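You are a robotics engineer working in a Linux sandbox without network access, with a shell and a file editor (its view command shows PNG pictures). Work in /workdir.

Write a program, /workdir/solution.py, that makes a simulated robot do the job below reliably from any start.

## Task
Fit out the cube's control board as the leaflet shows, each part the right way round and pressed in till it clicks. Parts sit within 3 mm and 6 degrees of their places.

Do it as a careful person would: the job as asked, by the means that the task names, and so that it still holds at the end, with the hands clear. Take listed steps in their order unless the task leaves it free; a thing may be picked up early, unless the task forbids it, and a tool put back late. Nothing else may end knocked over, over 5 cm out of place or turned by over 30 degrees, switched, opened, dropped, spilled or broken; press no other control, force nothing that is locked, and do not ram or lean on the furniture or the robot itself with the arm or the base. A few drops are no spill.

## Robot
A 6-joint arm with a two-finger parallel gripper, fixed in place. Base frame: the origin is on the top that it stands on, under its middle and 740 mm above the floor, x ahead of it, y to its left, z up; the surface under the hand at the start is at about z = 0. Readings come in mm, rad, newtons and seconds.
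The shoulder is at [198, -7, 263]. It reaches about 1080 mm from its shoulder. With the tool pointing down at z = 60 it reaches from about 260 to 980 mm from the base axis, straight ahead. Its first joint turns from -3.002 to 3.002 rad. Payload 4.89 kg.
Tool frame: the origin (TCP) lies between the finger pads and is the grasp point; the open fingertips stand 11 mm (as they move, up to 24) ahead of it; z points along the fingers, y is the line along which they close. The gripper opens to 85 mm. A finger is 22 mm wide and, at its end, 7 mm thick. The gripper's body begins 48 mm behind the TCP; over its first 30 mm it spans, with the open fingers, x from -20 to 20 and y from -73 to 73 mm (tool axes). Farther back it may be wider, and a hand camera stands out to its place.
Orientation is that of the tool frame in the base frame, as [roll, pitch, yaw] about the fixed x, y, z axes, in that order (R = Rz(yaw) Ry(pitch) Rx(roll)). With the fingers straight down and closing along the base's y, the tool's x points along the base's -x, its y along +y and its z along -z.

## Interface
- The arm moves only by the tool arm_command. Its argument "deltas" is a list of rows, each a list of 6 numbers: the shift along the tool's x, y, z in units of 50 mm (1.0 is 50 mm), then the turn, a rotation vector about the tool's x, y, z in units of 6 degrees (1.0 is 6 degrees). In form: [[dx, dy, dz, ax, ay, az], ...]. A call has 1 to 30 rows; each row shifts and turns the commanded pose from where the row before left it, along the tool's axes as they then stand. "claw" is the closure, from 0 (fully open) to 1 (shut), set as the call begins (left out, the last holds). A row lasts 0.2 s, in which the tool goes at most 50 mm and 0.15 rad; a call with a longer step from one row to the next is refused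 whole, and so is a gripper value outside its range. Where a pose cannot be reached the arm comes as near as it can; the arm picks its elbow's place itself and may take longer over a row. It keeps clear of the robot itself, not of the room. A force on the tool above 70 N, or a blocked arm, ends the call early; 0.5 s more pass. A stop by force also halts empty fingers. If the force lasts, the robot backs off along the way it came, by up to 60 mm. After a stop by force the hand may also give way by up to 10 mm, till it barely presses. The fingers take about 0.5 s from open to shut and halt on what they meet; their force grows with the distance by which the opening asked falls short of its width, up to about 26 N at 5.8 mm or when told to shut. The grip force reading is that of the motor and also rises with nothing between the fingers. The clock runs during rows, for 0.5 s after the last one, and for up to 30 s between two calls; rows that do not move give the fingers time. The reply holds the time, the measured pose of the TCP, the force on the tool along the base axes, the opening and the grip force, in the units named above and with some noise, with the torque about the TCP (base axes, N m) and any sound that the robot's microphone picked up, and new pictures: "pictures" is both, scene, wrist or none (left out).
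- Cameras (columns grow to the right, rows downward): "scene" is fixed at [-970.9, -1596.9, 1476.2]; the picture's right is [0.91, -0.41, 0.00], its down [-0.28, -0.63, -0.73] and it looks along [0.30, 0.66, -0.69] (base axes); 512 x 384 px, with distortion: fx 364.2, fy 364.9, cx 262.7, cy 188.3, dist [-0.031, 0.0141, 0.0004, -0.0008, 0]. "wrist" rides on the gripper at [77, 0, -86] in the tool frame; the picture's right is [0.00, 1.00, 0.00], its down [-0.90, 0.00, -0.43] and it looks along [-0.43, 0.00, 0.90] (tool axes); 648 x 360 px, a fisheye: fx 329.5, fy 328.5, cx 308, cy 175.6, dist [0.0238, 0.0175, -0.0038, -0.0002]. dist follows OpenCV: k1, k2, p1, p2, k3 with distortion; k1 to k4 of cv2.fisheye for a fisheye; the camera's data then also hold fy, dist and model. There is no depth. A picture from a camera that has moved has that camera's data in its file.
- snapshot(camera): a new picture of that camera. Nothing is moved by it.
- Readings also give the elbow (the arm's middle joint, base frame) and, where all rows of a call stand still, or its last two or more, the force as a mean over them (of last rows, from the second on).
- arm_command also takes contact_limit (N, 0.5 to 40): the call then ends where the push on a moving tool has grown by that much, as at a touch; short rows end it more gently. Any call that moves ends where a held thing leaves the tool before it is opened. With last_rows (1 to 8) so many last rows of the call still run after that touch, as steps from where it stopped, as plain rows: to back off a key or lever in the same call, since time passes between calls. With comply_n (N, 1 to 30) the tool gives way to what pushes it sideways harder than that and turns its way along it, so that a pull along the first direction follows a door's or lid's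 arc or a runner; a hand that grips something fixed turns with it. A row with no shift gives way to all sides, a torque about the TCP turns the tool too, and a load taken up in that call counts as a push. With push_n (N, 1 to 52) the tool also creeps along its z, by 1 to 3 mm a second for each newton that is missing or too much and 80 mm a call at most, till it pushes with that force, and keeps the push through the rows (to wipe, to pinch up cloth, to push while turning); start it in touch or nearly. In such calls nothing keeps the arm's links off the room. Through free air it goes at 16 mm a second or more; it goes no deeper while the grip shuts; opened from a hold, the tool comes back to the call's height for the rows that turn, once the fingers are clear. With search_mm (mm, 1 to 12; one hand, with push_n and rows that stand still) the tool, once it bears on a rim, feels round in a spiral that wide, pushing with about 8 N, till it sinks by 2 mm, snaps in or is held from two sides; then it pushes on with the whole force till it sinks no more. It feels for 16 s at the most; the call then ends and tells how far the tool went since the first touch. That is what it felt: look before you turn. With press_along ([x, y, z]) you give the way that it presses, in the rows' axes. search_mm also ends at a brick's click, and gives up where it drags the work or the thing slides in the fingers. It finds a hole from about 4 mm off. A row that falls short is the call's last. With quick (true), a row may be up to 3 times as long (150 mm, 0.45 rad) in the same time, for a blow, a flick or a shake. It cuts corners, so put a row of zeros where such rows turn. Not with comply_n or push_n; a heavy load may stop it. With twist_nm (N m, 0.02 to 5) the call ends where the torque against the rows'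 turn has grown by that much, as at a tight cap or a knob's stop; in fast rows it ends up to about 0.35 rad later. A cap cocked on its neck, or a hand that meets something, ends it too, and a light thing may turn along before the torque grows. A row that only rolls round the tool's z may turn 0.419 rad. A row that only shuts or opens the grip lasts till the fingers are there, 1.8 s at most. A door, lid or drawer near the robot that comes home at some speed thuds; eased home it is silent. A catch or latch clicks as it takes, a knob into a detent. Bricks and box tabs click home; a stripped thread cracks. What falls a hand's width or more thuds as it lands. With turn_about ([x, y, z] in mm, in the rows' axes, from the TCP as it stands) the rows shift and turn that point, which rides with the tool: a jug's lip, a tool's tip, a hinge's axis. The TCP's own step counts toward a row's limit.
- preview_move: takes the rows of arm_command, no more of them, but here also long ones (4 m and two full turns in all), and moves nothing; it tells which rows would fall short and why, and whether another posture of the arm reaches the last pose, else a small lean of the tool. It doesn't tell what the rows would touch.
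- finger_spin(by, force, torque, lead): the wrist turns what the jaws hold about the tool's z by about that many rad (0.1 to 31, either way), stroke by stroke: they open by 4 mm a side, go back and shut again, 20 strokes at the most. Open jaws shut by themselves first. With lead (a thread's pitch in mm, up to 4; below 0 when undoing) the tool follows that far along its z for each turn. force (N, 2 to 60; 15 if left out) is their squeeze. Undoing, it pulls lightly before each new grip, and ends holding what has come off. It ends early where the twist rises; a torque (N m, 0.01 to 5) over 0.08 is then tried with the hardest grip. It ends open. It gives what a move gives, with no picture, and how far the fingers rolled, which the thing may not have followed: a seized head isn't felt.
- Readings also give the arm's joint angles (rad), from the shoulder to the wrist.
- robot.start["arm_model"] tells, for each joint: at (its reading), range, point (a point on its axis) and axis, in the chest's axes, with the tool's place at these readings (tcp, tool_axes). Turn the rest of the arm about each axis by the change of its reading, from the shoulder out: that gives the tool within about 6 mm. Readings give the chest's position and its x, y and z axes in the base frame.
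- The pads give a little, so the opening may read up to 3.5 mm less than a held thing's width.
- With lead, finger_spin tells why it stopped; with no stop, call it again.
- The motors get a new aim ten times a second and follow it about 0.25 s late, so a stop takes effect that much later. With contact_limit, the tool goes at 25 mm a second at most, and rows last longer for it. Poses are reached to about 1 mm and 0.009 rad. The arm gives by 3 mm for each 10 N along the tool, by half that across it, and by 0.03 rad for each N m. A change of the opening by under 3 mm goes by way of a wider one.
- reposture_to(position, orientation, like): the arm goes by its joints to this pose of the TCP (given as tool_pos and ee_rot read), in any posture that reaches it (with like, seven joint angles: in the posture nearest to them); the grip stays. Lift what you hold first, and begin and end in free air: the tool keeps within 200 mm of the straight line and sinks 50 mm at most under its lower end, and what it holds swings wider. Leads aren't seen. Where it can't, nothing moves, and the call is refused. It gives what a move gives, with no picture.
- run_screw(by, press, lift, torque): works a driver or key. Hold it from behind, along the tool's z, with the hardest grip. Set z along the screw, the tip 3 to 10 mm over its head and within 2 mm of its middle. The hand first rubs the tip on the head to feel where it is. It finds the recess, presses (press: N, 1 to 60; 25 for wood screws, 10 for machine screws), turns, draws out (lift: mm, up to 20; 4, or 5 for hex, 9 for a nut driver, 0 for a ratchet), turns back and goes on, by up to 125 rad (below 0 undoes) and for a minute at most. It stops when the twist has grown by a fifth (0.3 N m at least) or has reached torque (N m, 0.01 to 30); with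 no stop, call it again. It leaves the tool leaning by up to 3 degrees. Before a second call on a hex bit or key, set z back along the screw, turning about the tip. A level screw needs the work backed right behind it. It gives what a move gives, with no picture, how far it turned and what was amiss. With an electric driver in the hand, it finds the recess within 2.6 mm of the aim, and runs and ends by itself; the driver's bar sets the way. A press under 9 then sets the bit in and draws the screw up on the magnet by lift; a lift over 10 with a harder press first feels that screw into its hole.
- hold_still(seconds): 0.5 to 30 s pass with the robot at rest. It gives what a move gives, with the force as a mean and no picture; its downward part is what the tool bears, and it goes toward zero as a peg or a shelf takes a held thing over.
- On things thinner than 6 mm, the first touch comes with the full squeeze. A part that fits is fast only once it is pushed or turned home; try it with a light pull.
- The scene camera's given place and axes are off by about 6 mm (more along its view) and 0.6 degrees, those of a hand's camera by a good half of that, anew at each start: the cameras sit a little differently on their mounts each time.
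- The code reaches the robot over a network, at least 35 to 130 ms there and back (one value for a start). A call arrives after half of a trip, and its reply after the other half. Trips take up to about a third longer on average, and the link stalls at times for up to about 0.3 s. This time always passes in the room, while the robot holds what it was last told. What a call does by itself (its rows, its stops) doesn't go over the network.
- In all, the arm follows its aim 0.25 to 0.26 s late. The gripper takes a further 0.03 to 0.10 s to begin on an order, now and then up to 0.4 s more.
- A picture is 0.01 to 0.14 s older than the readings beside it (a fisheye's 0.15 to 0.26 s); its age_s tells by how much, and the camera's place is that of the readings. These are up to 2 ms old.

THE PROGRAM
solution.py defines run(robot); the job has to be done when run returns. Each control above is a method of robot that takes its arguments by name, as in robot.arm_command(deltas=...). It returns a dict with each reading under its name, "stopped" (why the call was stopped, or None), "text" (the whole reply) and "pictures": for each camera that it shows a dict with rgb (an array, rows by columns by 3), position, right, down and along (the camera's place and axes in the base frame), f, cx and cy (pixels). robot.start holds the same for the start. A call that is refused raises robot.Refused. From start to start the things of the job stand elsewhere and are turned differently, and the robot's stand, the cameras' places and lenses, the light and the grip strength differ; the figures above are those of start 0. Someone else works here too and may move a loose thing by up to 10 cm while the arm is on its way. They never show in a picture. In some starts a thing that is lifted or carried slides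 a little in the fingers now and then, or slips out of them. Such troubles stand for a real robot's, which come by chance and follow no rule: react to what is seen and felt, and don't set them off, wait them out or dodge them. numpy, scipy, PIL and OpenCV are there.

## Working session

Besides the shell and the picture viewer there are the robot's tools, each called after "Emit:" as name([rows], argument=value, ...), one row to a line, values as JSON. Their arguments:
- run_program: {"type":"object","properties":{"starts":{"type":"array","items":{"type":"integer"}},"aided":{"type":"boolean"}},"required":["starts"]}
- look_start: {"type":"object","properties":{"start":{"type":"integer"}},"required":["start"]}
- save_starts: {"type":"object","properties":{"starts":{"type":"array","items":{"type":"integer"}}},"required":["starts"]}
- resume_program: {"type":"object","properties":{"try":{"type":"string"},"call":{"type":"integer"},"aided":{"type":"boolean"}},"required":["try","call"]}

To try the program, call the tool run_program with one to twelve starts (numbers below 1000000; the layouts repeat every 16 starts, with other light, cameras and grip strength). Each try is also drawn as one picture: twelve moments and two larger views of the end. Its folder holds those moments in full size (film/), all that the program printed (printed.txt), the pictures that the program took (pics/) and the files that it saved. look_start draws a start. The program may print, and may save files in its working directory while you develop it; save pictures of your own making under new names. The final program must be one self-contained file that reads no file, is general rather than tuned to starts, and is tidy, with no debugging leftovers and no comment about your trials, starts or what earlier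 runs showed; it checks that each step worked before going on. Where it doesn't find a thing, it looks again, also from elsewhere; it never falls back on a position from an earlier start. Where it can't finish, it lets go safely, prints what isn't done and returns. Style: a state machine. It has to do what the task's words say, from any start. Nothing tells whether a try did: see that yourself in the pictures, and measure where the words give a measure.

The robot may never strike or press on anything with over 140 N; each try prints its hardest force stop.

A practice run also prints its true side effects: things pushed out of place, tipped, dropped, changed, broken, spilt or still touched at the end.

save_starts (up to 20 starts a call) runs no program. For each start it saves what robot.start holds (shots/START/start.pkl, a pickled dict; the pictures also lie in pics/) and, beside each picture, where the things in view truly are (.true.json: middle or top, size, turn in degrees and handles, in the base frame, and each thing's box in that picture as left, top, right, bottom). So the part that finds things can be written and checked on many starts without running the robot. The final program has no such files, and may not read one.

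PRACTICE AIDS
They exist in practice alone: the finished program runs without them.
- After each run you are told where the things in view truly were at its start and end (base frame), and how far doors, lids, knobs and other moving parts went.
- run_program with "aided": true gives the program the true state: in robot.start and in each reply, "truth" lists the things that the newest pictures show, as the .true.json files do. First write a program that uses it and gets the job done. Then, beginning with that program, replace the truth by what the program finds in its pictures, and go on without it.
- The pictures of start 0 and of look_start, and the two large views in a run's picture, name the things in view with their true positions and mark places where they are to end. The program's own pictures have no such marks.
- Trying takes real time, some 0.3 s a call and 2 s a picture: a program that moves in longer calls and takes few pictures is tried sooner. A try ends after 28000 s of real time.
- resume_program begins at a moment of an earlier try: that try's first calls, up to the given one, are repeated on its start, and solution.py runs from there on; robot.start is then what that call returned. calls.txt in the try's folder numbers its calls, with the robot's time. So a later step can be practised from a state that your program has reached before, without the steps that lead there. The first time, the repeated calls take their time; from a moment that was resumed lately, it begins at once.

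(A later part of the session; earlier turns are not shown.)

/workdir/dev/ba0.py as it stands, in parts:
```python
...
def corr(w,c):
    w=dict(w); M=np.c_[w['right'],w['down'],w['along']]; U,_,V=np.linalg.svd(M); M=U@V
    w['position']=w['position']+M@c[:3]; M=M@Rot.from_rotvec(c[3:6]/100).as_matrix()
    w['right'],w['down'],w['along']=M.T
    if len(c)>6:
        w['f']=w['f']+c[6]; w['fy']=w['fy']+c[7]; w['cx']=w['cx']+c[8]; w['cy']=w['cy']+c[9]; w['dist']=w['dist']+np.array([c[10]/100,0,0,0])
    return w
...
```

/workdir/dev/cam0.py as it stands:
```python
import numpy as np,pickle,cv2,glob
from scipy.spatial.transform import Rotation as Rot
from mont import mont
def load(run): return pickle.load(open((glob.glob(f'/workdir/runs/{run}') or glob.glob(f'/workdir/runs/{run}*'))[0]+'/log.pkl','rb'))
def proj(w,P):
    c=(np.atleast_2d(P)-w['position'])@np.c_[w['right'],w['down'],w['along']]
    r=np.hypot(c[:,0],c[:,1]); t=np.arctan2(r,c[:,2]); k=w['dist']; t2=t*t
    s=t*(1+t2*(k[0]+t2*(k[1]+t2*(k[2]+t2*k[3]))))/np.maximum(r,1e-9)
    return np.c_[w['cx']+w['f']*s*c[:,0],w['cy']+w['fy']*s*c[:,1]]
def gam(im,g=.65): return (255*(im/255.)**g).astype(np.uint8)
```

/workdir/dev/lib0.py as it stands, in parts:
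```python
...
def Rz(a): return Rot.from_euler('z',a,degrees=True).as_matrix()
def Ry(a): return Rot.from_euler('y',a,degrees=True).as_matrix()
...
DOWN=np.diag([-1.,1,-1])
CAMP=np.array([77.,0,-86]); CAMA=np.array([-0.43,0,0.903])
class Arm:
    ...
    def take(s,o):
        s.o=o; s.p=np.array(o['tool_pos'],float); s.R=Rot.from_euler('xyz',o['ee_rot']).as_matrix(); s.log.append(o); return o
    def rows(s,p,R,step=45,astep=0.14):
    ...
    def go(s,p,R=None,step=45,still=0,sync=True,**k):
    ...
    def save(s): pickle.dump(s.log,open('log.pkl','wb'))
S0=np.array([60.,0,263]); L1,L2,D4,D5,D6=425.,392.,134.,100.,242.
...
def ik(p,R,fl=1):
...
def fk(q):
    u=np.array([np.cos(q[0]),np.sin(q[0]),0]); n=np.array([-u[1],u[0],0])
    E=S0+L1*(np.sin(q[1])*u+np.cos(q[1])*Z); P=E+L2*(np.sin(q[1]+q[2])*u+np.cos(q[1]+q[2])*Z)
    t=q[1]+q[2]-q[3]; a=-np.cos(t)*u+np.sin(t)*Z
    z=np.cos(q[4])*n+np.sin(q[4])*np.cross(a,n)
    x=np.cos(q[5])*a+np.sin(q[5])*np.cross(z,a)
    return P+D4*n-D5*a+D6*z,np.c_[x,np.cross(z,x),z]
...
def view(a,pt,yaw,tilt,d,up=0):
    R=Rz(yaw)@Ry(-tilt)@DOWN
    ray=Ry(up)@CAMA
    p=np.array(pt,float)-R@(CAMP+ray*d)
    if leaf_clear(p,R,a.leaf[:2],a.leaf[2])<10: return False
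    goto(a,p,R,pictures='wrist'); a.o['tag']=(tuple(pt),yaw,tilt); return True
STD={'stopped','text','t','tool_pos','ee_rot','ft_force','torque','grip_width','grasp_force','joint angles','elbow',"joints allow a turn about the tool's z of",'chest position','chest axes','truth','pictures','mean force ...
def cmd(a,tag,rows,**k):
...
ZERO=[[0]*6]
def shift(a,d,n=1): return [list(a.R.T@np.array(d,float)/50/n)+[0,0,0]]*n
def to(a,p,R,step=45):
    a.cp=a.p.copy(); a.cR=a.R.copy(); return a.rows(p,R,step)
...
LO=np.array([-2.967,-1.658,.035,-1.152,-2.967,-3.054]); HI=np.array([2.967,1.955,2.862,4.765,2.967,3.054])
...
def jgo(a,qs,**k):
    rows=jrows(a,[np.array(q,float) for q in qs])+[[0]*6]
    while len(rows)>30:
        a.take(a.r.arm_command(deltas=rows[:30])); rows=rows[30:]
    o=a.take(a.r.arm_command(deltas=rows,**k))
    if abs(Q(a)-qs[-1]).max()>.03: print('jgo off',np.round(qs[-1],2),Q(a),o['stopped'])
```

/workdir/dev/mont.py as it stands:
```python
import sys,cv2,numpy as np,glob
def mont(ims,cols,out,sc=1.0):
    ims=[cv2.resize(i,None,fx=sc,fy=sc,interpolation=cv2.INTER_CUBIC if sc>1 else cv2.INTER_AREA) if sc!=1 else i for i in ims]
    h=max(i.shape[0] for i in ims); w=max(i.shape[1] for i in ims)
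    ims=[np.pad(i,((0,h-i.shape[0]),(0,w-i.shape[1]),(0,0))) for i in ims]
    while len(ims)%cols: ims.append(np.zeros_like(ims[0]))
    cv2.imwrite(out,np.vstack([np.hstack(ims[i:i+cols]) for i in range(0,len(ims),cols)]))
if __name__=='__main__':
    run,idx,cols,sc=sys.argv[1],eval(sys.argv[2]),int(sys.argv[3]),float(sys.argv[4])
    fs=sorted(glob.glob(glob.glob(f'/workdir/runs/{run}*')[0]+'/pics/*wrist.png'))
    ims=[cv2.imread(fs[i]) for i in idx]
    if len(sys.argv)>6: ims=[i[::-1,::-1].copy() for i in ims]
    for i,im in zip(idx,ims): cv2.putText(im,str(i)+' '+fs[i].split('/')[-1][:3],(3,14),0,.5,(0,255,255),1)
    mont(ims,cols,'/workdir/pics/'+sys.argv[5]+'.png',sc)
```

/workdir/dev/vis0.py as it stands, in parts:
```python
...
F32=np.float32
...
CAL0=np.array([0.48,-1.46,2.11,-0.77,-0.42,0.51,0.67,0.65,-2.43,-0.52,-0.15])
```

View /workdir/pics/a.png

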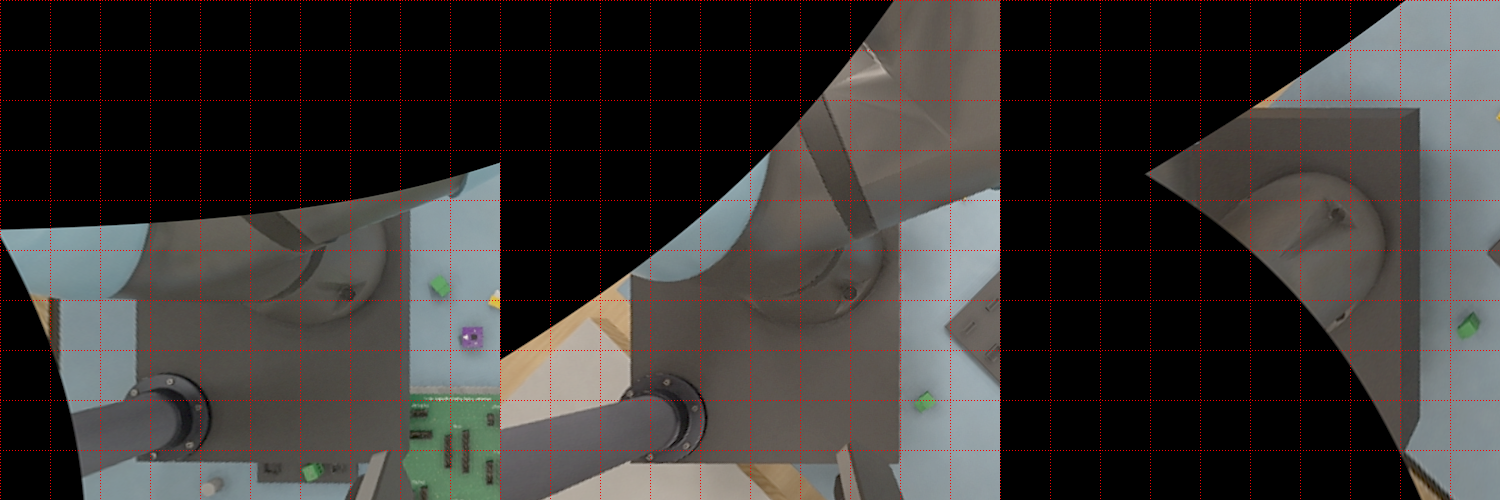

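```bash
cd /workdir/dev; cat > fitcol.py <<'E'
from lib0 import *
import re
D=pickle.load(open('../runs/010_start4/prev.pkl','rb'))
s=1-(1-np.arange(1,31)/30)**1.5
def seg(a,b,n=12): return a+np.linspace(0,1,n)[:,None]*(b-a)
def feats(q):
    u=np.array([np.cos(q[0]),np.sin(q[0]),0]); n=np.array([-u[1],u[0],0])
    E=S0+L1*(np.sin(q[1])*u+np.cos(q[1])*Z); P=E+L2*(np.sin(q[1]+q[2])*u+np.cos(q[1]+q[2])*Z)
    t=q[1]+q[2]-q[3]; a=-np.cos(t)*u+np.sin(t)*Z; p,R=fk(q); z=R[:,2]; W=p-D6*z
    B=dict(sh=seg(S0+60*n,S0+150*n,5),up=seg(S0+138*n,E+138*n,25),el=seg(E+7*n,E+150*n,6),fo=seg(E+7*n,P+7*n,25),w0=seg(P-10*n,P+134*n,8),w1=seg(P+134*n+20*a,W-15*a,8),w2=seg(W-20*z,W+100*z,8),gr=seg(p-140*z,p-70*z,5),fi=seg(p-50*z,p+20*z,5),cam=(p+R@CAMP)[None])
    f={}
    for k,X in B.items():
        f[k,'mast']=np.hypot(X[:,0]+85,X[:,1]+168).min()
        f[k,'plate']=np.linalg.norm(np.maximum(abs(X-(17,-39.5,85))-(133,172.5,15),0),axis=1).min()
        if k not in('sh','up','el'):
            for j,Y in (('base',seg(S0-160*Z,S0+15*Z)),('sh',B['sh']),('up',B['up'])):
                if (k,j)!=('fo','up'): f[k,j]=np.linalg.norm(X[:,None]-Y,axis=2).min()
    return f
ok=[];bad=[]
for q0,q,m in D:
    k=int(re.search(r'\(row (\d+)',m)[1])-1 if m else 30
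    ok+=[feats(q0+(q-q0)*x) for x in s[max(0,k-12):k][::-2]]
    if m: bad.append((feats(q0+(q-q0)*s[k]),q0+(q-q0)*s[k]))
mn={k:min(f[k] for f in ok) for k in ok[0]}
import collections; G=collections.defaultdict(list)
for f,q in bad:
    k=min((k for k in mn if mn[k]<140),key=lambda k:f[k]-mn[k]); G[k].append(round(f[k]))
    if f[k]>mn[k]+15: print(k,round(f[k]),q.round(2),fk(q)[0].round())
for k in mn:
    if mn[k]<140: print(k,np.round(sorted(f[k] for f in ok)[:6]),'bad',sorted(G[k])[::-1][:10],len(G[k]))
E
python fitcol.py
```

```text
('fo', 'mast') 88 [-1.91 -0.23  2.04  1.54  1.84  0.21] [  20. -324.  333.]
('fo', 'mast') 95 [-1.88 -0.19  2.2   1.58  0.9   0.  ] [ 245. -361.  300.]
('fo', 'mast') 93 [-1.89 -0.2   2.01  1.82  1.57  1.42] [  64. -420.  343.]
('fo', 'mast') 89 [-1.9  -0.02  2.36  2.    1.91 -0.04] [  16. -292.  165.]
('fo', 'mast') 85 [-1.93  0.34  2.25  2.59  1.57  0.79] [  31. -465.   87.]
('fo', 'mast') 83 [-1.93 -0.12  2.04  1.92  1.57 -1.41] [  38. -439.  307.]
('fo', 'mast') 100 [ 0.91 -0.29  2.16  1.78  1.98 -0.01] [234. 285. 323.]
('fo', 'mast') 84 [-1.93  0.43  2.36  2.38  1.09  1.16] [ 179. -384.   46.]
('w0', 'mast') 90 [-1.86  0.06  2.5   2.57  1.57  0.2 ] [  93. -364.  116.]
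('fo', 'mast') 91 [-1.9  -0.24  2.09  1.66  1.44  2.51] [ 113. -362.  311.]
('fo', 'mast') 86 [-1.92  0.44  2.13  1.82  1.65  0.06] [  66. -324.   74.]
('fo', 'mast') 85 [-1.92  0.34  2.09  2.15  1.33 -0.99] [  90. -471.  114.]
('fo', 'mast') 85 [ 0.76 -0.34  2.55  2.21  1.57  0.16] [165. 286. 188.]
('fo', 'mast') 91 [-1.9   0.14  2.41  2.55  1.57 -0.04] [  66. -402.  117.]
('gr', 'plate') 53 [ 0.39  0.29  2.73  2.57  1.82 -1.73] [178. 128.  26.]
('w0', 'mast') 103 [-1.87 -0.01  2.38  2.38  1.57 -0.12] [  79. -392.  163.]
('fo', 'mast') 98 [ 0.95 -0.3   2.09  1.8   1.57 -2.16] [160. 369. 339.]
('fo', 'mast') 86 [-1.92  0.41  1.45  1.12  1.77  0.  ] [ -16. -461.  301.]
('fo', 'mast') 88 [ 0.74 -0.33  2.42  2.24  0.85  0.16] [103. 438. 305.]
('w0', 'mast') 92 [-1.86 -0.2   2.35  1.92  1.87 -1.22] [  39. -295.  217.]
('fo', 'mast') 91 [-1.89 -0.13  2.25  2.12  1.57  0.91] [  67. -401.  238.]
('fo', 'mast') 103 [ 1.18 -0.31  2.17  2.04  1.88 -1.67] [151. 379. 345.]
('w0', 'mast') 93 [-1.9  -0.28  2.1   1.37  1.5  -0.15] [ 123. -281.  312.]
('fo', 'mast') 102 [ 1.08 -0.29  2.13  1.84  1.57 -1.73] [109. 376. 324.]
('fo', 'mast') 87 [-1.92 -0.21  2.06  1.41  1.73  1.79] [  58. -292.  311.]
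('fo', 'mast') 91 [-1.89 -0.16  2.07  1.91  1.57 -0.09] [  59. -423.  310.]
('fo', 'mast') 86 [-1.92  0.36  2.18  2.61  1.79 -1.89] [ -28. -484.  108.]
('fo', 'mast') 90 [-1.9   0.48  2.32  2.8   1.57 -2.78] [  50. -447.   28.]
('fo', 'mast') 86 [-1.92  0.48  2.17 -1.08 -1.25  2.09] [ 199. -232.  160.]
('fo', 'mast') 85 [-2.04  0.71  1.73 -0.71 -1.57 -0.17] [ -15. -444.   46.]
('fo', 'mast') 87 [-1.91  0.38  1.87  4.14 -1.37 -0.48] [ 163. -256.  433.]
('gr', 'up') 148 [-1.16 -0.1   2.41 -0.83 -1.57 -1.5 ] [242. -82. 180.]
('fi', 'plate') 44 [-1.7   0.36  2.28 -0.51 -1.57 -2.05] [ 163. -254.   76.]
('fo', 'mast') 83 [-1.93  0.36  2.45  0.28 -1.3  -1.78] [ 131. -376.   41.]
('fo', 'mast') 94 [-1.88 -0.01  2.36 -0.79 -1.57  1.31] [ 134. -207.  169.]
('fi', 'plate') 31 [ 0.1   0.64  2.32 -0.65 -1.7  -1.54] [174. 114.  49.]
('fi', 'up') 178 [ 0.68  0.42  1.92  3.34 -1.96 -0.49] [284. 233. 585.]
('fo', 'mast') 87 [-1.91  0.09  2.38  0.13 -1.72 -0.15] [  23. -395.  142.]
('fo', 'mast') 89 [-1.91  0.44  2.27 -0.43 -1.57  0.08] [ 106. -274.   49.]
('fo', 'mast') 85 [-1.93  0.47  1.82 -0.85 -1.57  1.24] [  51. -410.  143.]
('fo', 'mast') 101 [-2.11  0.81  2.18 -0.73 -1.12 -1.91] [ 182. -264.   40.]
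('fo', 'mast') 89 [-1.9   0.39  2.19 -0.33 -1.91 -1.49] [   4. -324.   80.]
('fi', 'up') 131 [ 1.25  1.04  1.41  3.7  -1.7   0.12] [ 94. 432. 345.]
('fo', 'mast') 87 [-1.91  0.44  2.07 -0.76 -1.26  0.84] [ 162. -336.  115.]
('fo', 'mast') 87 [-1.91  0.43  1.99 -0.72 -1.57  1.08] [  73. -363.  112.]
('gr', 'plate') 47 [ 0.92  0.72  2.27 -0.45 -2.35  1.65] [205. 130.  60.]
('fi', 'up') 151 [ 0.73  0.84  1.31  3.52 -1.89  0.9 ] [350. 336. 475.]
('fo', 'mast') 86 [-1.92  0.43  1.87 -0.89 -1.41 -0.43] [ 102. -394.  154.]
('fo', 'mast') 85 [-1.93  0.38  2.02 -0.74 -1.57  0.66] [  74. -348.  128.]
('fi', 'up') 173 [-0.58  1.11  1.17  3.43 -1.98  0.06] [ 512. -251.  380.]
('gr', 'plate') 63 [-1.84  0.63  2.25 -0.58 -1.18  0.16] [ 230. -239.   48.]
('fi', 'up') 156 [ 0.95  0.99  1.44  3.41 -1.89 -0.47] [290. 422. 408.]
('fi', 'up') 162 [-1.84  0.96  1.49  3.44 -1.93  2.  ] [ -16. -460.  415.]
('fi', 'up') 161 [-1.67  0.61  1.42  3.41 -1.92 -1.12] [  73. -392.  580.]
('fo', 'mast') 84 [-1.93  0.37  2.1  -0.67 -1.57 -0.85] [  81. -327.  111.]
('fo', 'mast') 85 [-2.09  0.74  1.74 -0.79 -1.78  0.23] [ -63. -387.   46.]
('gr', 'plate') 52 [-0.    0.58  2.43 -0.52 -1.39  0.78] [164. 177.  47.]
('fo', 'mast') 84 [-1.93  0.47  1.88 -0.8  -1.57 -1.9 ] [  54. -396.  127.]
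('gr', 'plate') 60 [-1.32  0.37  2.54  0.39 -1.87  0.11] [ 198. -276.   33.]
('fo', 'mast') 90 [-1.9   0.01  2.33 -0.8  -1.57  1.24] [ 126. -220.  174.]
('fi', 'plate') 44 [-1.81  0.64  2.14 -0.53 -2.19  1.51] [ -10. -255.   60.]
('fo', 'mast') 85 [-1.92  0.35  1.89 -0.9  -1.57 -1.72] [  65. -376.  177.]
('fi', 'up') 199 [-0.75  0.33  2.05  3.23 -1.99 -1.01] [ 310. -185.  602.]
('gr', 'plate') 49 [ 0.17  0.3   2.52 -0.32 -1.57 -2.17] [184. 157.  56.]
('fo', 'mast') 83 [-1.93  0.47  1.76 -0.91 -1.57  2.42] [  42. -424.  159.]
('fo', 'mast') 83 [-1.93  0.38  2.36  0.09 -1.17  2.31] [ 158. -385.   53.]
('fi', 'up') 184 [ 0.39  1.01  1.37  3.41 -2.02 -1.69] [506. 217. 401.]
('fo', 'mast') 84 [-1.93  0.34  2.03 -0.77 -1.57 -1.95] [  75. -342.  139.]
('gr', 'up') 258 [-1.39  0.84  1.43  3.39 -2.16  0.5 ] [ 147. -471.  474.]
('fi', 'up') 153 [-0.08  1.16  1.17  3.73 -1.82  0.84] [524.  39. 301.]
('fi', 'up') 173 [-1.07  0.49  1.81  3.45 -1.98  1.45] [ 252. -272.  559.]
('sh', 'mast') [ 93.  97. 107. 110. 110. 114.] bad [] 0
('up', 'mast') [15. 21. 37. 55. 55. 56.] bad [] 0
('el', 'mast') [13. 23. 37. 44. 45. 46.] bad [] 0
('fo', 'mast') [67. 69. 70. 70. 70. 71.] bad [103, 102, 101, 100, 98, 95, 94, 93, 91, 91] 118
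('fo', 'plate') [62. 67. 70. 72. 72. 77.] bad [51] 1
('fo', 'base') [137. 138. 140. 141. 141. 143.] bad [136] 1
('w0', 'mast') [75. 77. 79. 80. 81. 82.] bad [103, 93, 92, 90, 86, 85, 83, 82, 80, 77] 17
('w0', 'plate') [60. 60. 61. 64. 64. 65.] bad [71, 63, 61, 60, 59, 58, 56, 46] 8
('w0', 'base') [137. 138. 140. 141. 142. 143.] bad [] 0
('w0', 'up') [134. 135. 136. 136. 137. 137.] bad [137, 136, 135, 132] 4
('w1', 'plate') [35. 40. 49. 52. 61. 65.] bad [] 0
('w1', 'sh') [118. 119. 119. 120. 120. 120.] bad [125, 122, 120, 118, 117, 117, 116, 116, 116, 115] 13
('w1', 'up') [ 95.  95.  97. 100. 100. 101.] bad [92] 1
('w2', 'plate') [48. 55. 55. 56. 61. 65.] bad [58] 1
('w2', 'sh') [121. 123. 123. 126. 128. 128.] bad [] 0
('w2', 'up') [107. 108. 109. 109. 109. 110.] bad [107] 1
('gr', 'mast') [106. 107. 121. 127. 141. 151.] bad [103] 1
('gr', 'plate') [31. 37. 38. 38. 40. 40.] bad [63, 60, 53, 52, 49, 47, 44, 42, 39, 29] 10
('gr', 'sh') [128. 128. 129. 129. 131. 132.] bad [132, 131, 130, 129] 4
('gr', 'up') [128. 129. 132. 133. 133. 134.] bad [258, 148, 143, 135, 134, 128] 6
('fi', 'mast') [46. 46. 60. 69. 82. 96.] bad [35] 1
('fi', 'plate') [14. 16. 18. 19. 19. 20.] bad [44, 44, 31, 29, 28, 27, 21, 18, 18, 17] 24
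('fi', 'base') [124. 130. 142. 143. 143. 144.] bad [] 0
('fi', 'sh') [ 91.  94.  97.  99. 101. 102.] bad [93, 86] 2
('fi', 'up') [ 86.  88.  89.  95. 101. 103.] bad [199, 184, 178, 173, 173, 162, 161, 156, 153, 151] 13
('cam', 'mast') [ 61.  83. 108. 131. 137. 138.] bad [] 0
('cam', 'plate') [11. 14. 20. 21. 23. 26.] bad [22, 12, 8] 3
('cam', 'base') [107. 113. 114. 115. 118. 118.] bad [104] 1
('cam', 'sh') [ 94. 102. 102. 105. 111. 117.] bad [] 0
('cam', 'up') [ 99. 101. 104. 111. 115. 120.] bad [97, 94, 88] 3
```

```bash
cd /workdir; python - <<'E'
import json
T=json.load(open('dev/truth.json'))
print([(t['name'],t['centre'],t['yaw']) for t in T['0']])
print({(t['name'],tuple(t['size'])) for s in T for t in T[s]})
src=open('dev/lib0.py').read()
open('solution.py','w').write(src+'''
def touch(a,tag,d):
    r=a.r
    o=a.take(r.arm_command(deltas=shift(a,(0,0,-d),29),contact_limit=3)); h=o['tool_pos'][2]
    o2=a.take(r.arm_command(deltas=shift(a,(0,0,-1.5))+ZERO*5))
    print(tag,'dn',np.round(a.R.T@(0,0,-1.),3),'h',h,(o['stopped'] or '')[18:34],o2['tool_pos'][2],np.round(a.R.T@o2['mean force'],1),np.round(a.R.T@o2['torque'],2))
def run(robot):
    a=Arm(robot); first=abs(a.p[0]-168.3)<1
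    a.go(a.p+(0,0,40),claw=1)
    if not first:
        for az,t in ((0,62),(0,70),(35,70),(-35,70),(70,78),(-70,78),(90,78),(135,78),(180,78),(180,70),(-135,78)):
            R=Rz(-15)@Ry(-t)@DOWN@Rz(-az)
            p=np.array([200,-860,70.]); q=ik(p+(0,0,100),R)
            if q is None or (q<LO).any() or (q>HI).any(): print('skip',az,t,q); continue
            jgo(a,[q]); a.take(robot.arm_command(deltas=to(a,p,R))); touch(a,f'{az} {t}',60)
            a.take(robot.arm_command(deltas=shift(a,(0,0,150),4)))
    else:
        B=lambda x,y,z:np.array([300+y,-480-x,z]); R=Rz(180)@DOWN
        jgo(a,[ik(B(0,-140,150),R)])
        for tag,x,y,z in (('table',-20,-170,0),('pcb',-53,-30,16),('pcb',100,5,16),('cpu',61,-14,24),('drv',-85,-8,24),('fuse',-76,35.7,24),('motor',-76,67.5,24),('relay',72,67,24),('pot',-76,-58,38)):
            a.take(robot.arm_command(deltas=to(a,B(x,y,80),R)+a.rows(B(x,y,z+24+6),R))); touch(a,tag,10)
            a.take(robot.arm_command(deltas=shift(a,(0,0,80-a.p[2]),2)))
        a.leaf=(560,-480,-90)
        import builtins; global print; print=lambda *a,**k:0
        for c in ((377,-272,8),(327,-126,8),(223,-192,8)):
            for yaw,tilt in ((0,-25),(180,-25),(20,25),(110,25),(200,25),(290,25)): view(a,c,yaw,tilt,150)
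        for x,y in ((-100,45),(-20,45),(60,45),(-100,-35),(10,-20),(100,-30),(110,40)):
            for yaw,tilt in ((180,-25),(180,15),(90,15),(270,15)): view(a,B(x,y,20),yaw,tilt,175)
    a.save()
''')
E
```

```text
[('board', [300.0, -480.0, 19.0], -90.0), ('cpu', [224.0, -192.0, 7.0], 36.0), ('regulator', [34.0, -428.0, 11.0], 64.0), ('gyro', [378.0, -272.0, 7.0], 97.0), ('radio', [328.0, -128.0, 7.0], -108.0), ('display', [426.0, -91.0, 8.0], 124.0), ('driver', [392.0, -195.0, 13.0], -21.0), ('driver', [147.0, -234.0, 13.0], -48.0), ('driver', [284.0, -265.0, 13.0], -58.0), ('fuse', [376.0, -700.0, 2.0], 127.0), ('fuse', [427.0, -414.0, 2.0], -37.0), ('fuse', [197.0, -713.0, 12.0], 106.0), ('green', [80.0, -764.0, 12.0], 114.0), ('green', [159.0, -713.0, 12.0], 11.0), ('green', [444.0, -923.0, 7.0], -48.0), ('orange', [184.0, -451.0, 7.0], 129.0), ('relay', [162.0, -586.0, 13.0], -108.0), ('knob', [109.0, -851.0, 8.0], 73.0), ('knob', [405.0, -815.0, 8.0], -19.0), ('knob', [426.0, -715.0, 8.0], 98.0), ('holder', [265.0, -747.0, 9.0], -90.0)]
{('holder', (128.0, 136.0, 17.0)), ('driver', (28.0, 36.0, 25.0)), ('fuse', (19.0, 5.0, 21.0)), ('knob', (18.0, 18.0, 16.0)), ('board', (304.0, 184.0, 38.0)), ('regulator', (28.0, 46.0, 22.0)), ('green', (17.0, 14.0, 24.0)), ('orange', (12.0, 14.0, 24.0)), ('relay', (20.0, 16.0, 26.0)), ('cpu', (32.0, 58.0, 14.0)), ('radio', (26.0, 40.0, 14.0)), ('display', (38.0, 38.0, 15.0)), ('leaflet', (420.0, 193.0, 265.0)), ('gyro', (26.0, 26.0, 14.0))}
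```

Emit:
run_program(starts=[0,6], aided=true)

```text
start 0: the program crashed; ended at 0 s after 0 calls; force stops 0; side effects: none; picture: runs/011_start0/film.png
truly, at the start (base frame, mm): control board middle [300.0, -480.0, 19.0], turned -90.0 degrees; black processor module middle [224.0, -192.0, 7.0], turned 36.0 degrees; green regulator module middle [34.0, -428.0, 11.0], turned 64.0 degrees; purple gyro module middle [378.0, -272.0, 7.0], turned 97.0 degrees; blue radio module middle [328.0, -128.0, 7.0], turned -108.0 degrees; white display module middle [426.0, -91.0, 8.0], turned 124.0 degrees; red driver module middle [392.0, -195.0, 13.0], turned -21.0 degrees; red driver module middle [147.0, -234.0, 13.0], turned -48.0 degrees; red driver module middle [284.0, -265.0, 13.0], turned -58.0 degrees; yellow fuse middle [376.0, -700.0, 2.0], turned 127.0 degrees; yellow fuse middle [427.0, -414.0, 2.0], turned -37.0 degrees; yellow fuse middle [197.0, -713.0, 12.0], turned 106.0 degrees; green terminal block middle [80.0, -764.0, 12.0], turned 114.0 degrees; green terminal block middle [159.0, -713.0, 12.0], turned 11.0 degrees; green terminal block middle [444.0, -923.0, 7.0], turned -48.0 degrees; orange terminal block middle [184.0, -451.0, 7.0], turned 129.0 degrees
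truly, at the end (base frame, mm): control board middle [300.0, -480.0, 19.0], turned -90.0 degrees; black processor module middle [224.0, -192.0, 7.0], turned 36.0 degrees; green regulator module middle [34.0, -428.0, 11.0], turned 64.0 degrees; purple gyro module middle [378.0, -272.0, 7.0], turned 97.0 degrees; blue radio module middle [328.0, -128.0, 7.0], turned -108.0 degrees; white display module middle [426.0, -91.0, 8.0], turned 124.0 degrees; red driver module middle [392.0, -195.0, 13.0], turned -21.0 degrees; red driver module middle [147.0, -234.0, 13.0], turned -48.0 degrees; red driver module middle [284.0, -265.0, 13.0], turned -58.0 degrees; yellow fuse middle [376.0, -700.0, 2.0], turned 127.0 degrees; yellow fuse middle [427.0, -414.0, 2.0], turned -37.0 degrees; yellow fuse middle [197.0, -713.0, 12.0], turned 106.0 degrees; green terminal block middle [80.0, -764.0, 12.0], turned 114.0 degrees; green terminal block middle [159.0, -713.0, 12.0], turned 11.0 degrees; green terminal block middle [444.0, -923.0, 7.0], turned -48.0 degrees; orange terminal block middle [184.0, -451.0, 7.0], turned 129.0 degrees
Traceback (most recent call last):
  File "solution.py", line 142
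    import builtins; global print; print=lambda *a,**k:0
                     ^^^^^^^^^^^^
SyntaxError: name 'print' is used prior to global declaration

start 6: the program crashed; ended at 0 s after 0 calls; force stops 0; side effects: none; picture: runs/011_start6/film.png
truly, at the start (base frame, mm): control board middle [300.0, -430.0, 19.0], turned -90.0 degrees; black processor module middle [317.0, -6.0, 7.0], turned -32.0 degrees; green regulator module middle [359.0, -118.0, 11.0], turned 127.0 degrees; purple gyro module middle [228.0, -178.0, 7.0], turned -115.0 degrees; blue radio module middle [487.0, -5.0, 7.0], turned 154.0 degrees; white display module middle [392.0, -33.0, 8.0], turned -15.0 degrees; red driver module middle [424.0, -129.0, 13.0], turned -80.0 degrees; red driver module middle [340.0, -202.0, 13.0], turned -46.0 degrees; red driver module middle [401.0, -197.0, 13.0], turned -128.0 degrees; yellow fuse middle [112.0, -375.0, 2.0], turned -98.0 degrees; yellow fuse middle [114.0, -536.0, 2.0], turned -43.0 degrees; yellow fuse middle [45.0, -593.0, 2.0], turned -111.0 degrees; green terminal block middle [411.0, -628.0, 12.0], turned 70.0 degrees; green terminal block middle [190.0, -529.0, 7.0], turned 43.0 degrees; green terminal block middle [350.0, -685.0, 7.0], turned -58.0 degrees; orange terminal block middle [379.0, -730.0, 7.0], turned -177.0 degrees
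truly, at the end (base frame, mm): control board middle [300.0, -430.0, 19.0], turned -90.0 degrees; black processor module middle [317.0, -6.0, 7.0], turned -32.0 degrees; green regulator module middle [359.0, -118.0, 11.0], turned 127.0 degrees; purple gyro module middle [228.0, -178.0, 7.0], turned -115.0 degrees; blue radio module middle [487.0, -5.0, 7.0], turned 154.0 degrees; white display module middle [392.0, -33.0, 8.0], turned -15.0 degrees; red driver module middle [424.0, -129.0, 13.0], turned -80.0 degrees; red driver module middle [340.0, -202.0, 13.0], turned -46.0 degrees; red driver module middle [401.0, -197.0, 13.0], turned -128.0 degrees; yellow fuse middle [112.0, -375.0, 2.0], turned -98.0 degrees; yellow fuse middle [114.0, -536.0, 2.0], turned -43.0 degrees; yellow fuse middle [45.0, -593.0, 2.0], turned -111.0 degrees; green terminal block middle [411.0, -628.0, 12.0], turned 70.0 degrees; green terminal block middle [190.0, -529.0, 7.0], turned 43.0 degrees; green terminal block middle [350.0, -685.0, 7.0], turned -58.0 degrees; orange terminal block middle [379.0, -730.0, 7.0], turned -177.0 degrees
Traceback (most recent call last):
  File "solution.py", line 142
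    import builtins; global print; print=lambda *a,**k:0
                     ^^^^^^^^^^^^
SyntaxError: name 'print' is used prior to global declaration
```

```bash
cd /workdir; sed -i "s/import builtins; global print; print=lambda \*a,\*\*k:0/globals()['print']=lambda *a,**k:0/" solution.py; python -m py_compile solution.py && echo ok
```

```text
ok
```

Emit:
run_program(starts=[0,6], aided=true)

```text
start 0: the program ran to its end; ended at 327 s after 92 calls; force stops 0; side effects: none; picture: runs/012_start0/film.png
truly, at the start (base frame, mm): control board middle [300.0, -480.0, 19.0], turned -90.0 degrees; black processor module middle [224.0, -192.0, 7.0], turned 36.0 degrees; green regulator module middle [34.0, -428.0, 11.0], turned 64.0 degrees; purple gyro module middle [378.0, -272.0, 7.0], turned 97.0 degrees; blue radio module middle [328.0, -128.0, 7.0], turned -108.0 degrees; white display module middle [426.0, -91.0, 8.0], turned 124.0 degrees; red driver module middle [392.0, -195.0, 13.0], turned -21.0 degrees; red driver module middle [147.0, -234.0, 13.0], turned -48.0 degrees; red driver module middle [284.0, -265.0, 13.0], turned -58.0 degrees; yellow fuse middle [376.0, -700.0, 2.0], turned 127.0 degrees; yellow fuse middle [427.0, -414.0, 2.0], turned -37.0 degrees; yellow fuse middle [197.0, -713.0, 12.0], turned 106.0 degrees; green terminal block middle [80.0, -764.0, 12.0], turned 114.0 degrees; green terminal block middle [159.0, -713.0, 12.0], turned 11.0 degrees; green terminal block middle [444.0, -923.0, 7.0], turned -48.0 degrees; orange terminal block middle [184.0, -451.0, 7.0], turned 129.0 degrees
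truly, at the end (base frame, mm): control board middle [303.0, -450.0, 19.0], turned -90.0 degrees; black processor module middle [224.0, -192.0, 7.0], turned 36.0 degrees; green regulator module middle [34.0, -428.0, 11.0], turned 64.0 degrees; white display module middle [426.0, -91.0, 8.0], turned 124.0 degrees; red driver module middle [147.0, -234.0, 13.0], turned -48.0 degrees; yellow fuse middle [376.0, -700.0, 2.0], turned 127.0 degrees; yellow fuse middle [427.0, -414.0, 2.0], turned -37.0 degrees; yellow fuse middle [197.0, -713.0, 12.0], turned 106.0 degrees; green terminal block middle [80.0, -764.0, 12.0], turned 114.0 degrees; green terminal block middle [159.0, -713.0, 12.0], turned 11.0 degrees; orange terminal block middle [184.0, -451.0, 7.0], turned 129.0 degrees; teal relay middle [162.0, -586.0, 13.0], turned -108.0 degrees; grey knob middle [109.0, -851.0, 8.0], turned 73.0 degrees; grey knob middle [426.0, -715.0, 8.0], turned 98.0 degrees; connector holder middle [265.0, -747.0, 9.0], turned -90.0 degrees; leaflet middle [558.0, -391.0, 133.0], turned -89.0 degrees
1 t 0.8 aim [ 168.3 -528.1  357.1] err [ 0.3 -0.2  0.7] [-0.41  0.   -0.05] F [0.1, 0.0, 0.2] w 0.0 20.6 None 
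table dn [0. 0. 1.] h 23.8  the force on th 23.8 [ 0.6 -1.3 -5.5] [0.03 0.01 0.05]
pcb dn [ 0.    -0.002  1.   ] h 42.5  the force on th 42.5 [-1.   0.7 -2.4] [-0.01  0.01  0.  ]
pcb dn [0.002 0.002 1.   ] h 40.5  the force on th 40.5 [-0.4 -1.5 -5. ] [0.01 0.02 0.02]
cpu dn [0.002 0.004 1.   ] h 48.4  the force on th 48.4 [-0.5 -1.5 -5.1] [ 0.01 -0.   -0.03]
drv dn [-0.    -0.006  1.   ] h 48.5  the force on th 48.5 [-0.2 -0.7 -2.8] [0.01 0.02 0.01]
fuse dn [0.002 0.004 1.   ] h 48.5  the force on th 48.5 [-0.1 -0.8 -2.6] [ 0.03 -0.02  0.04]
motor dn [-0.002  0.002  1.   ] h 48.5  the force on th 48.5 [ 0.  -0.8 -3. ] [-0.   -0.02  0.02]
relay dn [-0.002  0.002  1.   ] h 48.4  the force on th 48.4 [-0.4 -0.6 -2.6] [0.04 0.01 0.  ]
pot dn [ 0.002 -0.002  1.   ] h 61.4  the force on th 61.3 [-0.1 -0.9 -2.9] [-0.01 -0.    0.03]

start 6: the program ran to its end; ended at 115 s after 51 calls; force stops 0; side effects: none; picture: runs/012_start6/film.png
truly, at the start (base frame, mm): control board middle [300.0, -430.0, 19.0], turned -90.0 degrees; black processor module middle [317.0, -6.0, 7.0], turned -32.0 degrees; green regulator module middle [359.0, -118.0, 11.0], turned 127.0 degrees; purple gyro module middle [228.0, -178.0, 7.0], turned -115.0 degrees; blue radio module middle [487.0, -5.0, 7.0], turned 154.0 degrees; white display module middle [392.0, -33.0, 8.0], turned -15.0 degrees; red driver module middle [424.0, -129.0, 13.0], turned -80.0 degrees; red driver module middle [340.0, -202.0, 13.0], turned -46.0 degrees; red driver module middle [401.0, -197.0, 13.0], turned -128.0 degrees; yellow fuse middle [112.0, -375.0, 2.0], turned -98.0 degrees; yellow fuse middle [114.0, -536.0, 2.0], turned -43.0 degrees; yellow fuse middle [45.0, -593.0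, 2.0], turned -111.0 degrees; green terminal block middle [411.0, -628.0, 12.0], turned 70.0 degrees; green terminal block middle [190.0, -529.0, 7.0], turned 43.0 degrees; green terminal block middle [350.0, -685.0, 7.0], turned -58.0 degrees; orange terminal block middle [379.0, -730.0, 7.0], turned -177.0 degrees
truly, at the end (base frame, mm): control board middle [300.0, -430.0, 19.0], turned -90.0 degrees; red driver module middle [340.0, -202.0, 13.0], turned -46.0 degrees; red driver module middle [401.0, -197.0, 13.0], turned -128.0 degrees; green terminal block middle [411.0, -628.0, 12.0], turned 70.0 degrees; green terminal block middle [350.0, -685.0, 7.0], turned -58.0 degrees; orange terminal block middle [379.0, -730.0, 7.0], turned -177.0 degrees; connector holder middle [265.0, -697.0, 9.0], turned -90.0 degrees
1 t 0.8 aim [ 267.1 -548.3  368.4] err [0.4 0.4 1. ] [-0.3   0.   -0.07] F [0.0, 0.2, 0.1] w 0.0 17.4 None 
0 62 dn [ 0.881 -0.003  0.474] h 37.1  the force on th 36.5 [-2.5  0.5 -0.4] [0.03 0.27 0.01]
0 70 dn [0.937 0.001 0.348] h 54.8  the force on th 54.2 [-2.5  0.   0.4] [0.01 0.26 0.02]
35 70 dn [0.764 0.544 0.348] h 44.7  the force on th 43.9 [-1.3 -0.9 -0.1] [-0.07  0.17 -0.05]
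-35 70 dn [ 0.764 -0.542  0.351] h 44.3  the force on th 43.6 [-1.7  0.9  0.2] [0.09 0.18 0.04]
70 78 dn [0.335 0.917 0.215] h 47.1  the force on th 46.9 [-0.9 -2.4  0.2] [-0.2   0.07  0.05]
-70 78 dn [ 0.339 -0.917  0.208] h 47.2  the force on th 47.0 [-0.6  2.6  0.3] [0.15 0.02 0.01]
skip 90 78 [-1.84885112  1.08916902  1.11474059  2.12758586  0.21006016  3.06356036]
135 78 dn [-0.692  0.69   0.212] h 37.6  the force on th 37.2 [ 2.3 -2.  -0.6] [-0.14 -0.12 -0.1 ]
180 78 dn [-0.977 -0.001  0.214] h 34.3  the force on th 34.1 [ 3.5 -0.8  0.1] [-0.03 -0.26  0.12]
180 70 dn [-0.937  0.     0.348] h 21.4  the force on th 20.7 [ 2.2  0.  -0.4] [ 0.05 -0.2  -0.02]
-135 78 dn [-0.697 -0.685  0.212] h 37.0  the force on th 36.8 [ 2.2  1.7 -0.1] [ 0.07 -0.15  0.12]
```

```bash
cd /workdir
cd dev; python - <<'E'
from cam0 import *
L=load('012_start0')
last=None
for i,o in enumerate(L):
    b=[(t['centre'],t['yaw']) for t in o.get('truth',[]) if 'board' in t['name']]
    if b and b!=last: print(i,o['t'],b); last=b
print([(i,o['tag'][1:]) for i,o in enumerate(L) if 'tag' in o])
print([(i,o['stopped'][:60]) for i,o in enumerate(L) if o['stopped'] and i>30], max(np.abs(o['ft_force']).max() for o in L))
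I=[gam(o['pictures']['wrist']['rgb'])[...,::-1] for o in L if 'tag' in o]
print(len(I)); mont([I[k] for k in (17,18,27,29,33,37)],2,'../pics/a.png',1.5)
E
```

```text
0 0.0 [([300.0, -480.0, 19.0], -90.0)]
40 91.7 [([303.0, -450.0, 19.0], -90.0)]
[(40, (180, -25)), (42, (20, 25)), (44, (200, 25)), (45, (290, 25)), (46, (0, -25)), (47, (110, 25)), (49, (200, 25)), (51, (0, -25)), (53, (200, 25)), (54, (180, -25)), (55, (180, 15)), (57, (90, 15)), (59, (270, 15)), (60, (180, -25)), (61, (180, 15)), (63, (90, 15)), (65, (270, 15)), (66, (180, -25)), (67, (180, 15)), (69, (90, 15)), (71, (270, 15)), (72, (180, -25)), (73, (180, 15)), (75, (90, 15)), (77, (270, 15)), (78, (180, -25)), (79, (180, 15)), (81, (90, 15)), (83, (270, 15)), (84, (180, -25)), (85, (180, 15)), (86, (270, 15)), (87, (180, -25)), (88, (180, 15)), (90, (90, 15)), (92, (270, 15))]
[(33, 'stopped in row 20: the force on the tool changed by as much '), (37, 'stopped in row 25: the force on the tool changed by as much ')] 5.1
36Traceback (most recent call last):
  File "<stdin>", line 10, in <module>
IndexError: list index out of range
```

View /workdir/pics/a.png

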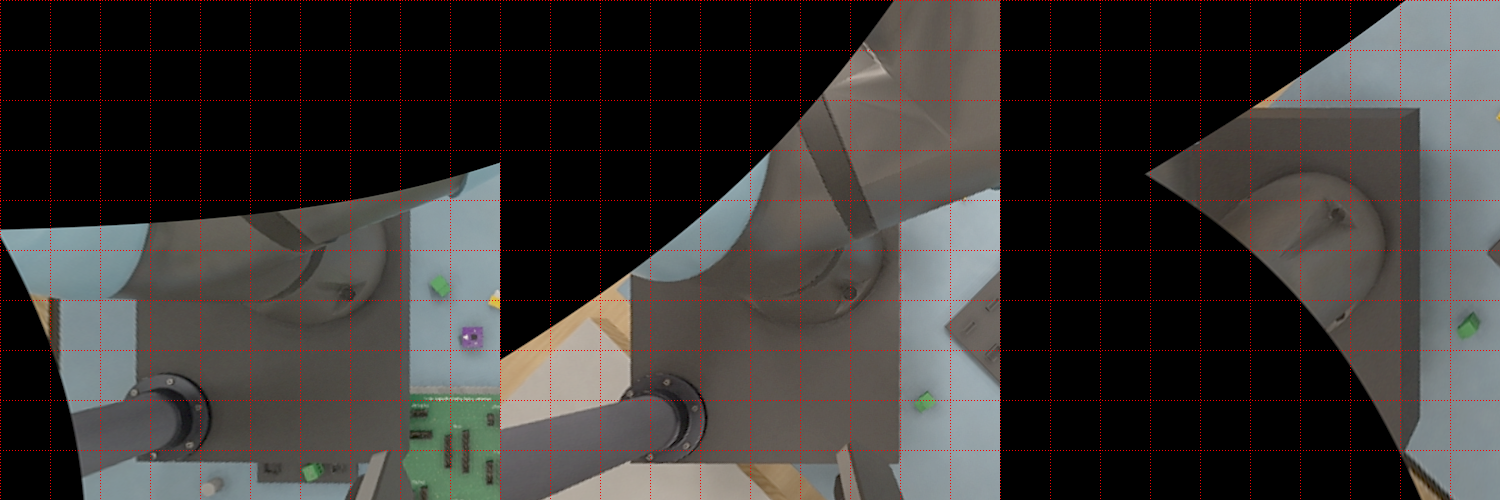

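```bash
cd /workdir/dev; python - <<'E'
from cam0 import *
L=load('012_start0')
print([o['tool_pos'] for o in L if o['stopped']])
I=[gam(L[k]['pictures']['wrist']['rgb'])[...,::-1] for k in (54,72,79,88)]
mont(I,2,'../pics/a.png',1.5)
E
```

```text
[[129.5, -461.0, 23.8], [270.5, -427.0, 42.5], [304.2, -581.1, 40.5], [285.8, -541.6, 48.4], [292.5, -395.6, 48.5], [335.5, -404.0, 48.5], [367.7, -404.8, 48.5], [366.8, -552.0, 48.4], [242.1, -403.2, 61.4]]
```

View /workdir/pics/a.png

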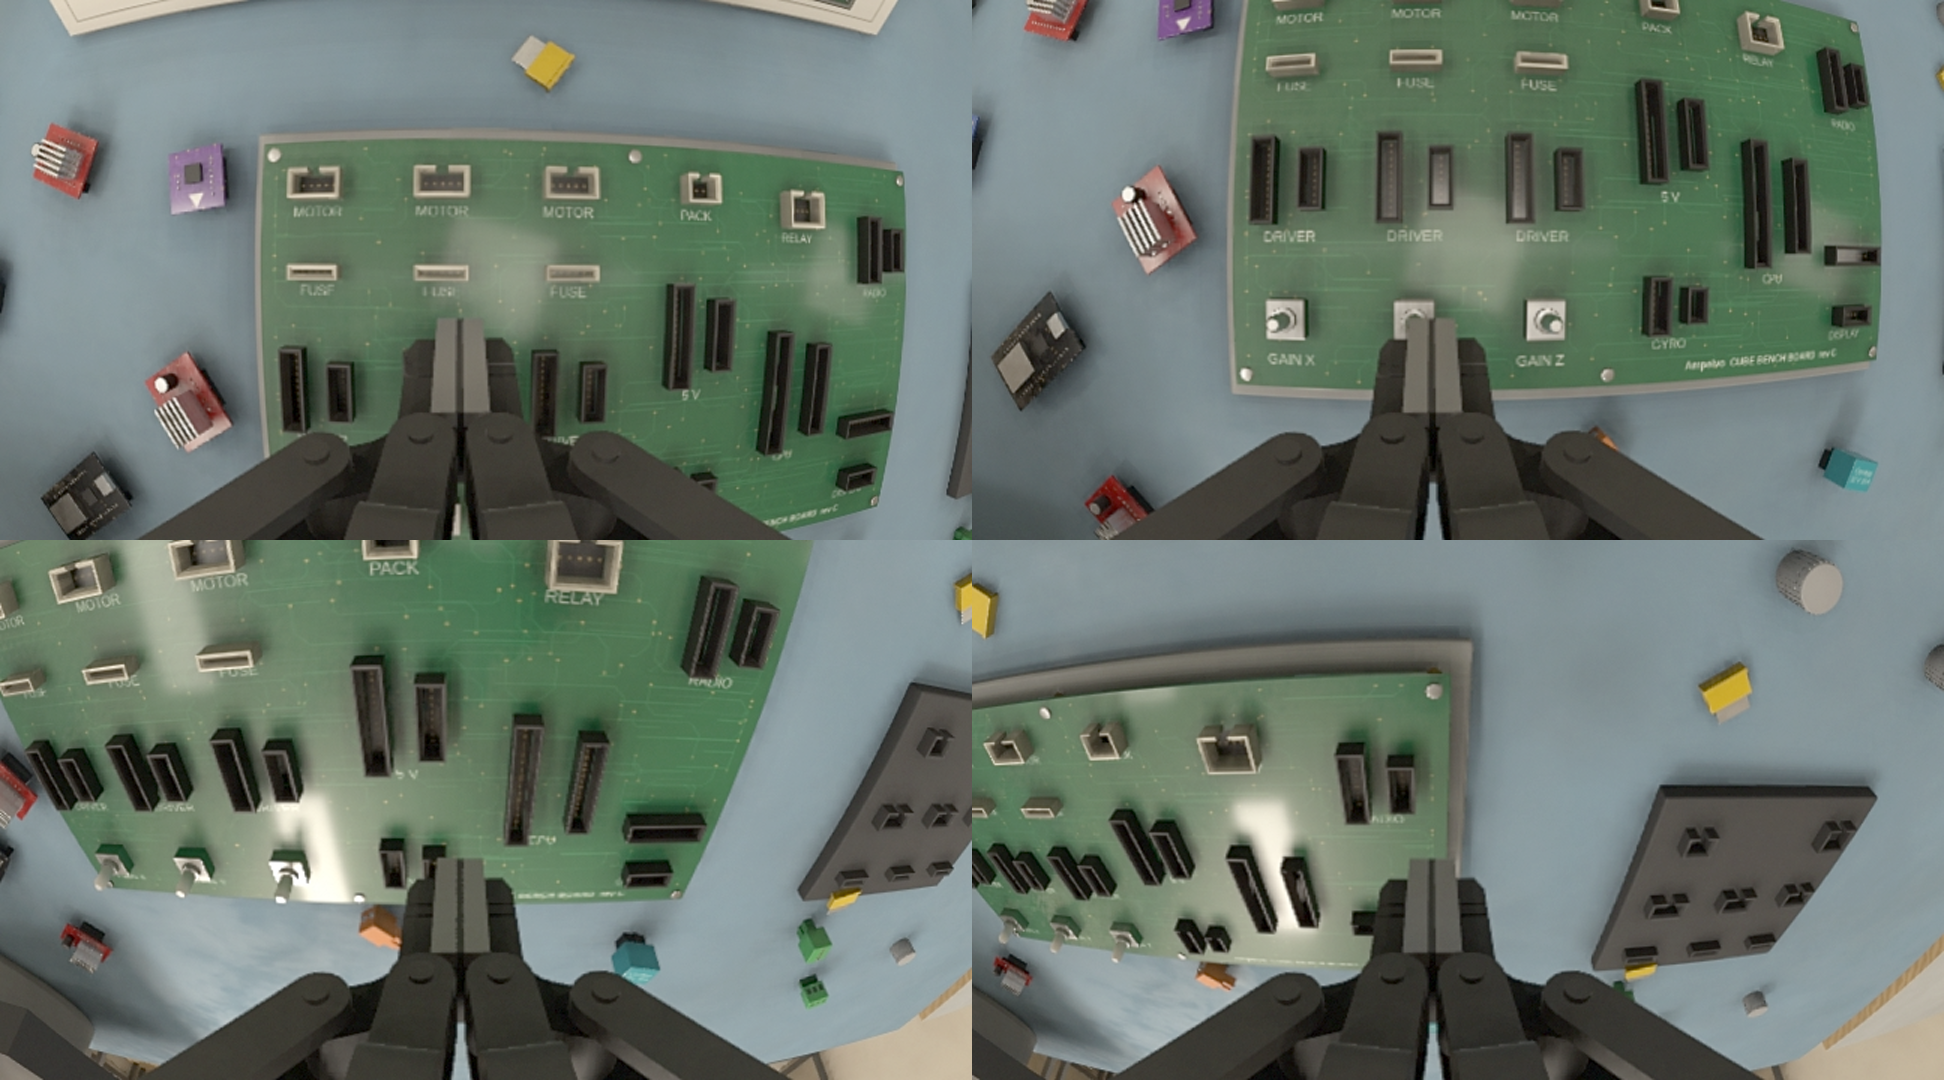

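```bash
cd /workdir/dev; cat > tops.py <<'E'
from vis0 import *
from lib0 import Rz
L=load('004'); L2=load('012_start0'); ims=[]
CAL=CAL0.copy(); CAL[:3]+=np.array([0,.43,-.9])*1.4
def top(o,c,yaw,z,r=32,s=6):
    w=corr(o['pictures']['wrist'],CAL); g=np.arange(-192,192)*r/192; X,Y=np.meshgrid(g,-g)
    P=np.c_[X.ravel(),Y.ravel(),0*X.ravel()]@Rz(yaw).T+(*c,z)
    im=gam(cv2.remap(w['rgb'],proj(w,P).astype(F32).reshape(384,384,2),None,cv2.INTER_CUBIC))[...,::-1].copy()
    for k in range(-100,101,5 if r<40 else 20):
        u=int(192+k*192/r)
        if 0<=u<384: im[u,::8]=(0,255,255); im[::8,u]=(0,255,255)
    cv2.circle(im,(192,192),3,(255,0,255))
    cv2.putText(im,str(np.round(Rz(-yaw)@(w['position']-(*c,z)))),(3,14),0,.45,(0,0,0)); ims.append(im)
rad=[t for t in L[42]['truth'] if 'radio' in t['name']][0]
top(L[24],(224,-192),36,10.6); top(L2[51],(224,-192),36,10.6);top(L2[53],(224,-192),36,10.6)
top(L[28],(34,-428),64,10.6); top(L[31],(34,-428),64,10.6)
top(L2[40],(378,-272),97,10.6,24); top(L2[44],(378,-272),97,10.6,24)
top(L2[46],(328,-128),-108,10.6,24); top(L2[47],(328,-128),-108,10.6,24)
top(L[47],(426,-91),124,10.6,24); top(L[49],(426,-91),124,10.6,24)
top(L[53],(392,-195),-21,10.6,24); top(L[55],(392,-195),-21,10.6,24)
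top(L[64],(162,-586),-108,26,16); top(L[20],(265,-747),-90,17,80)
mont(ims,5,'../pics/a.png')
E
python tops.py
```

```text
(no output)
```

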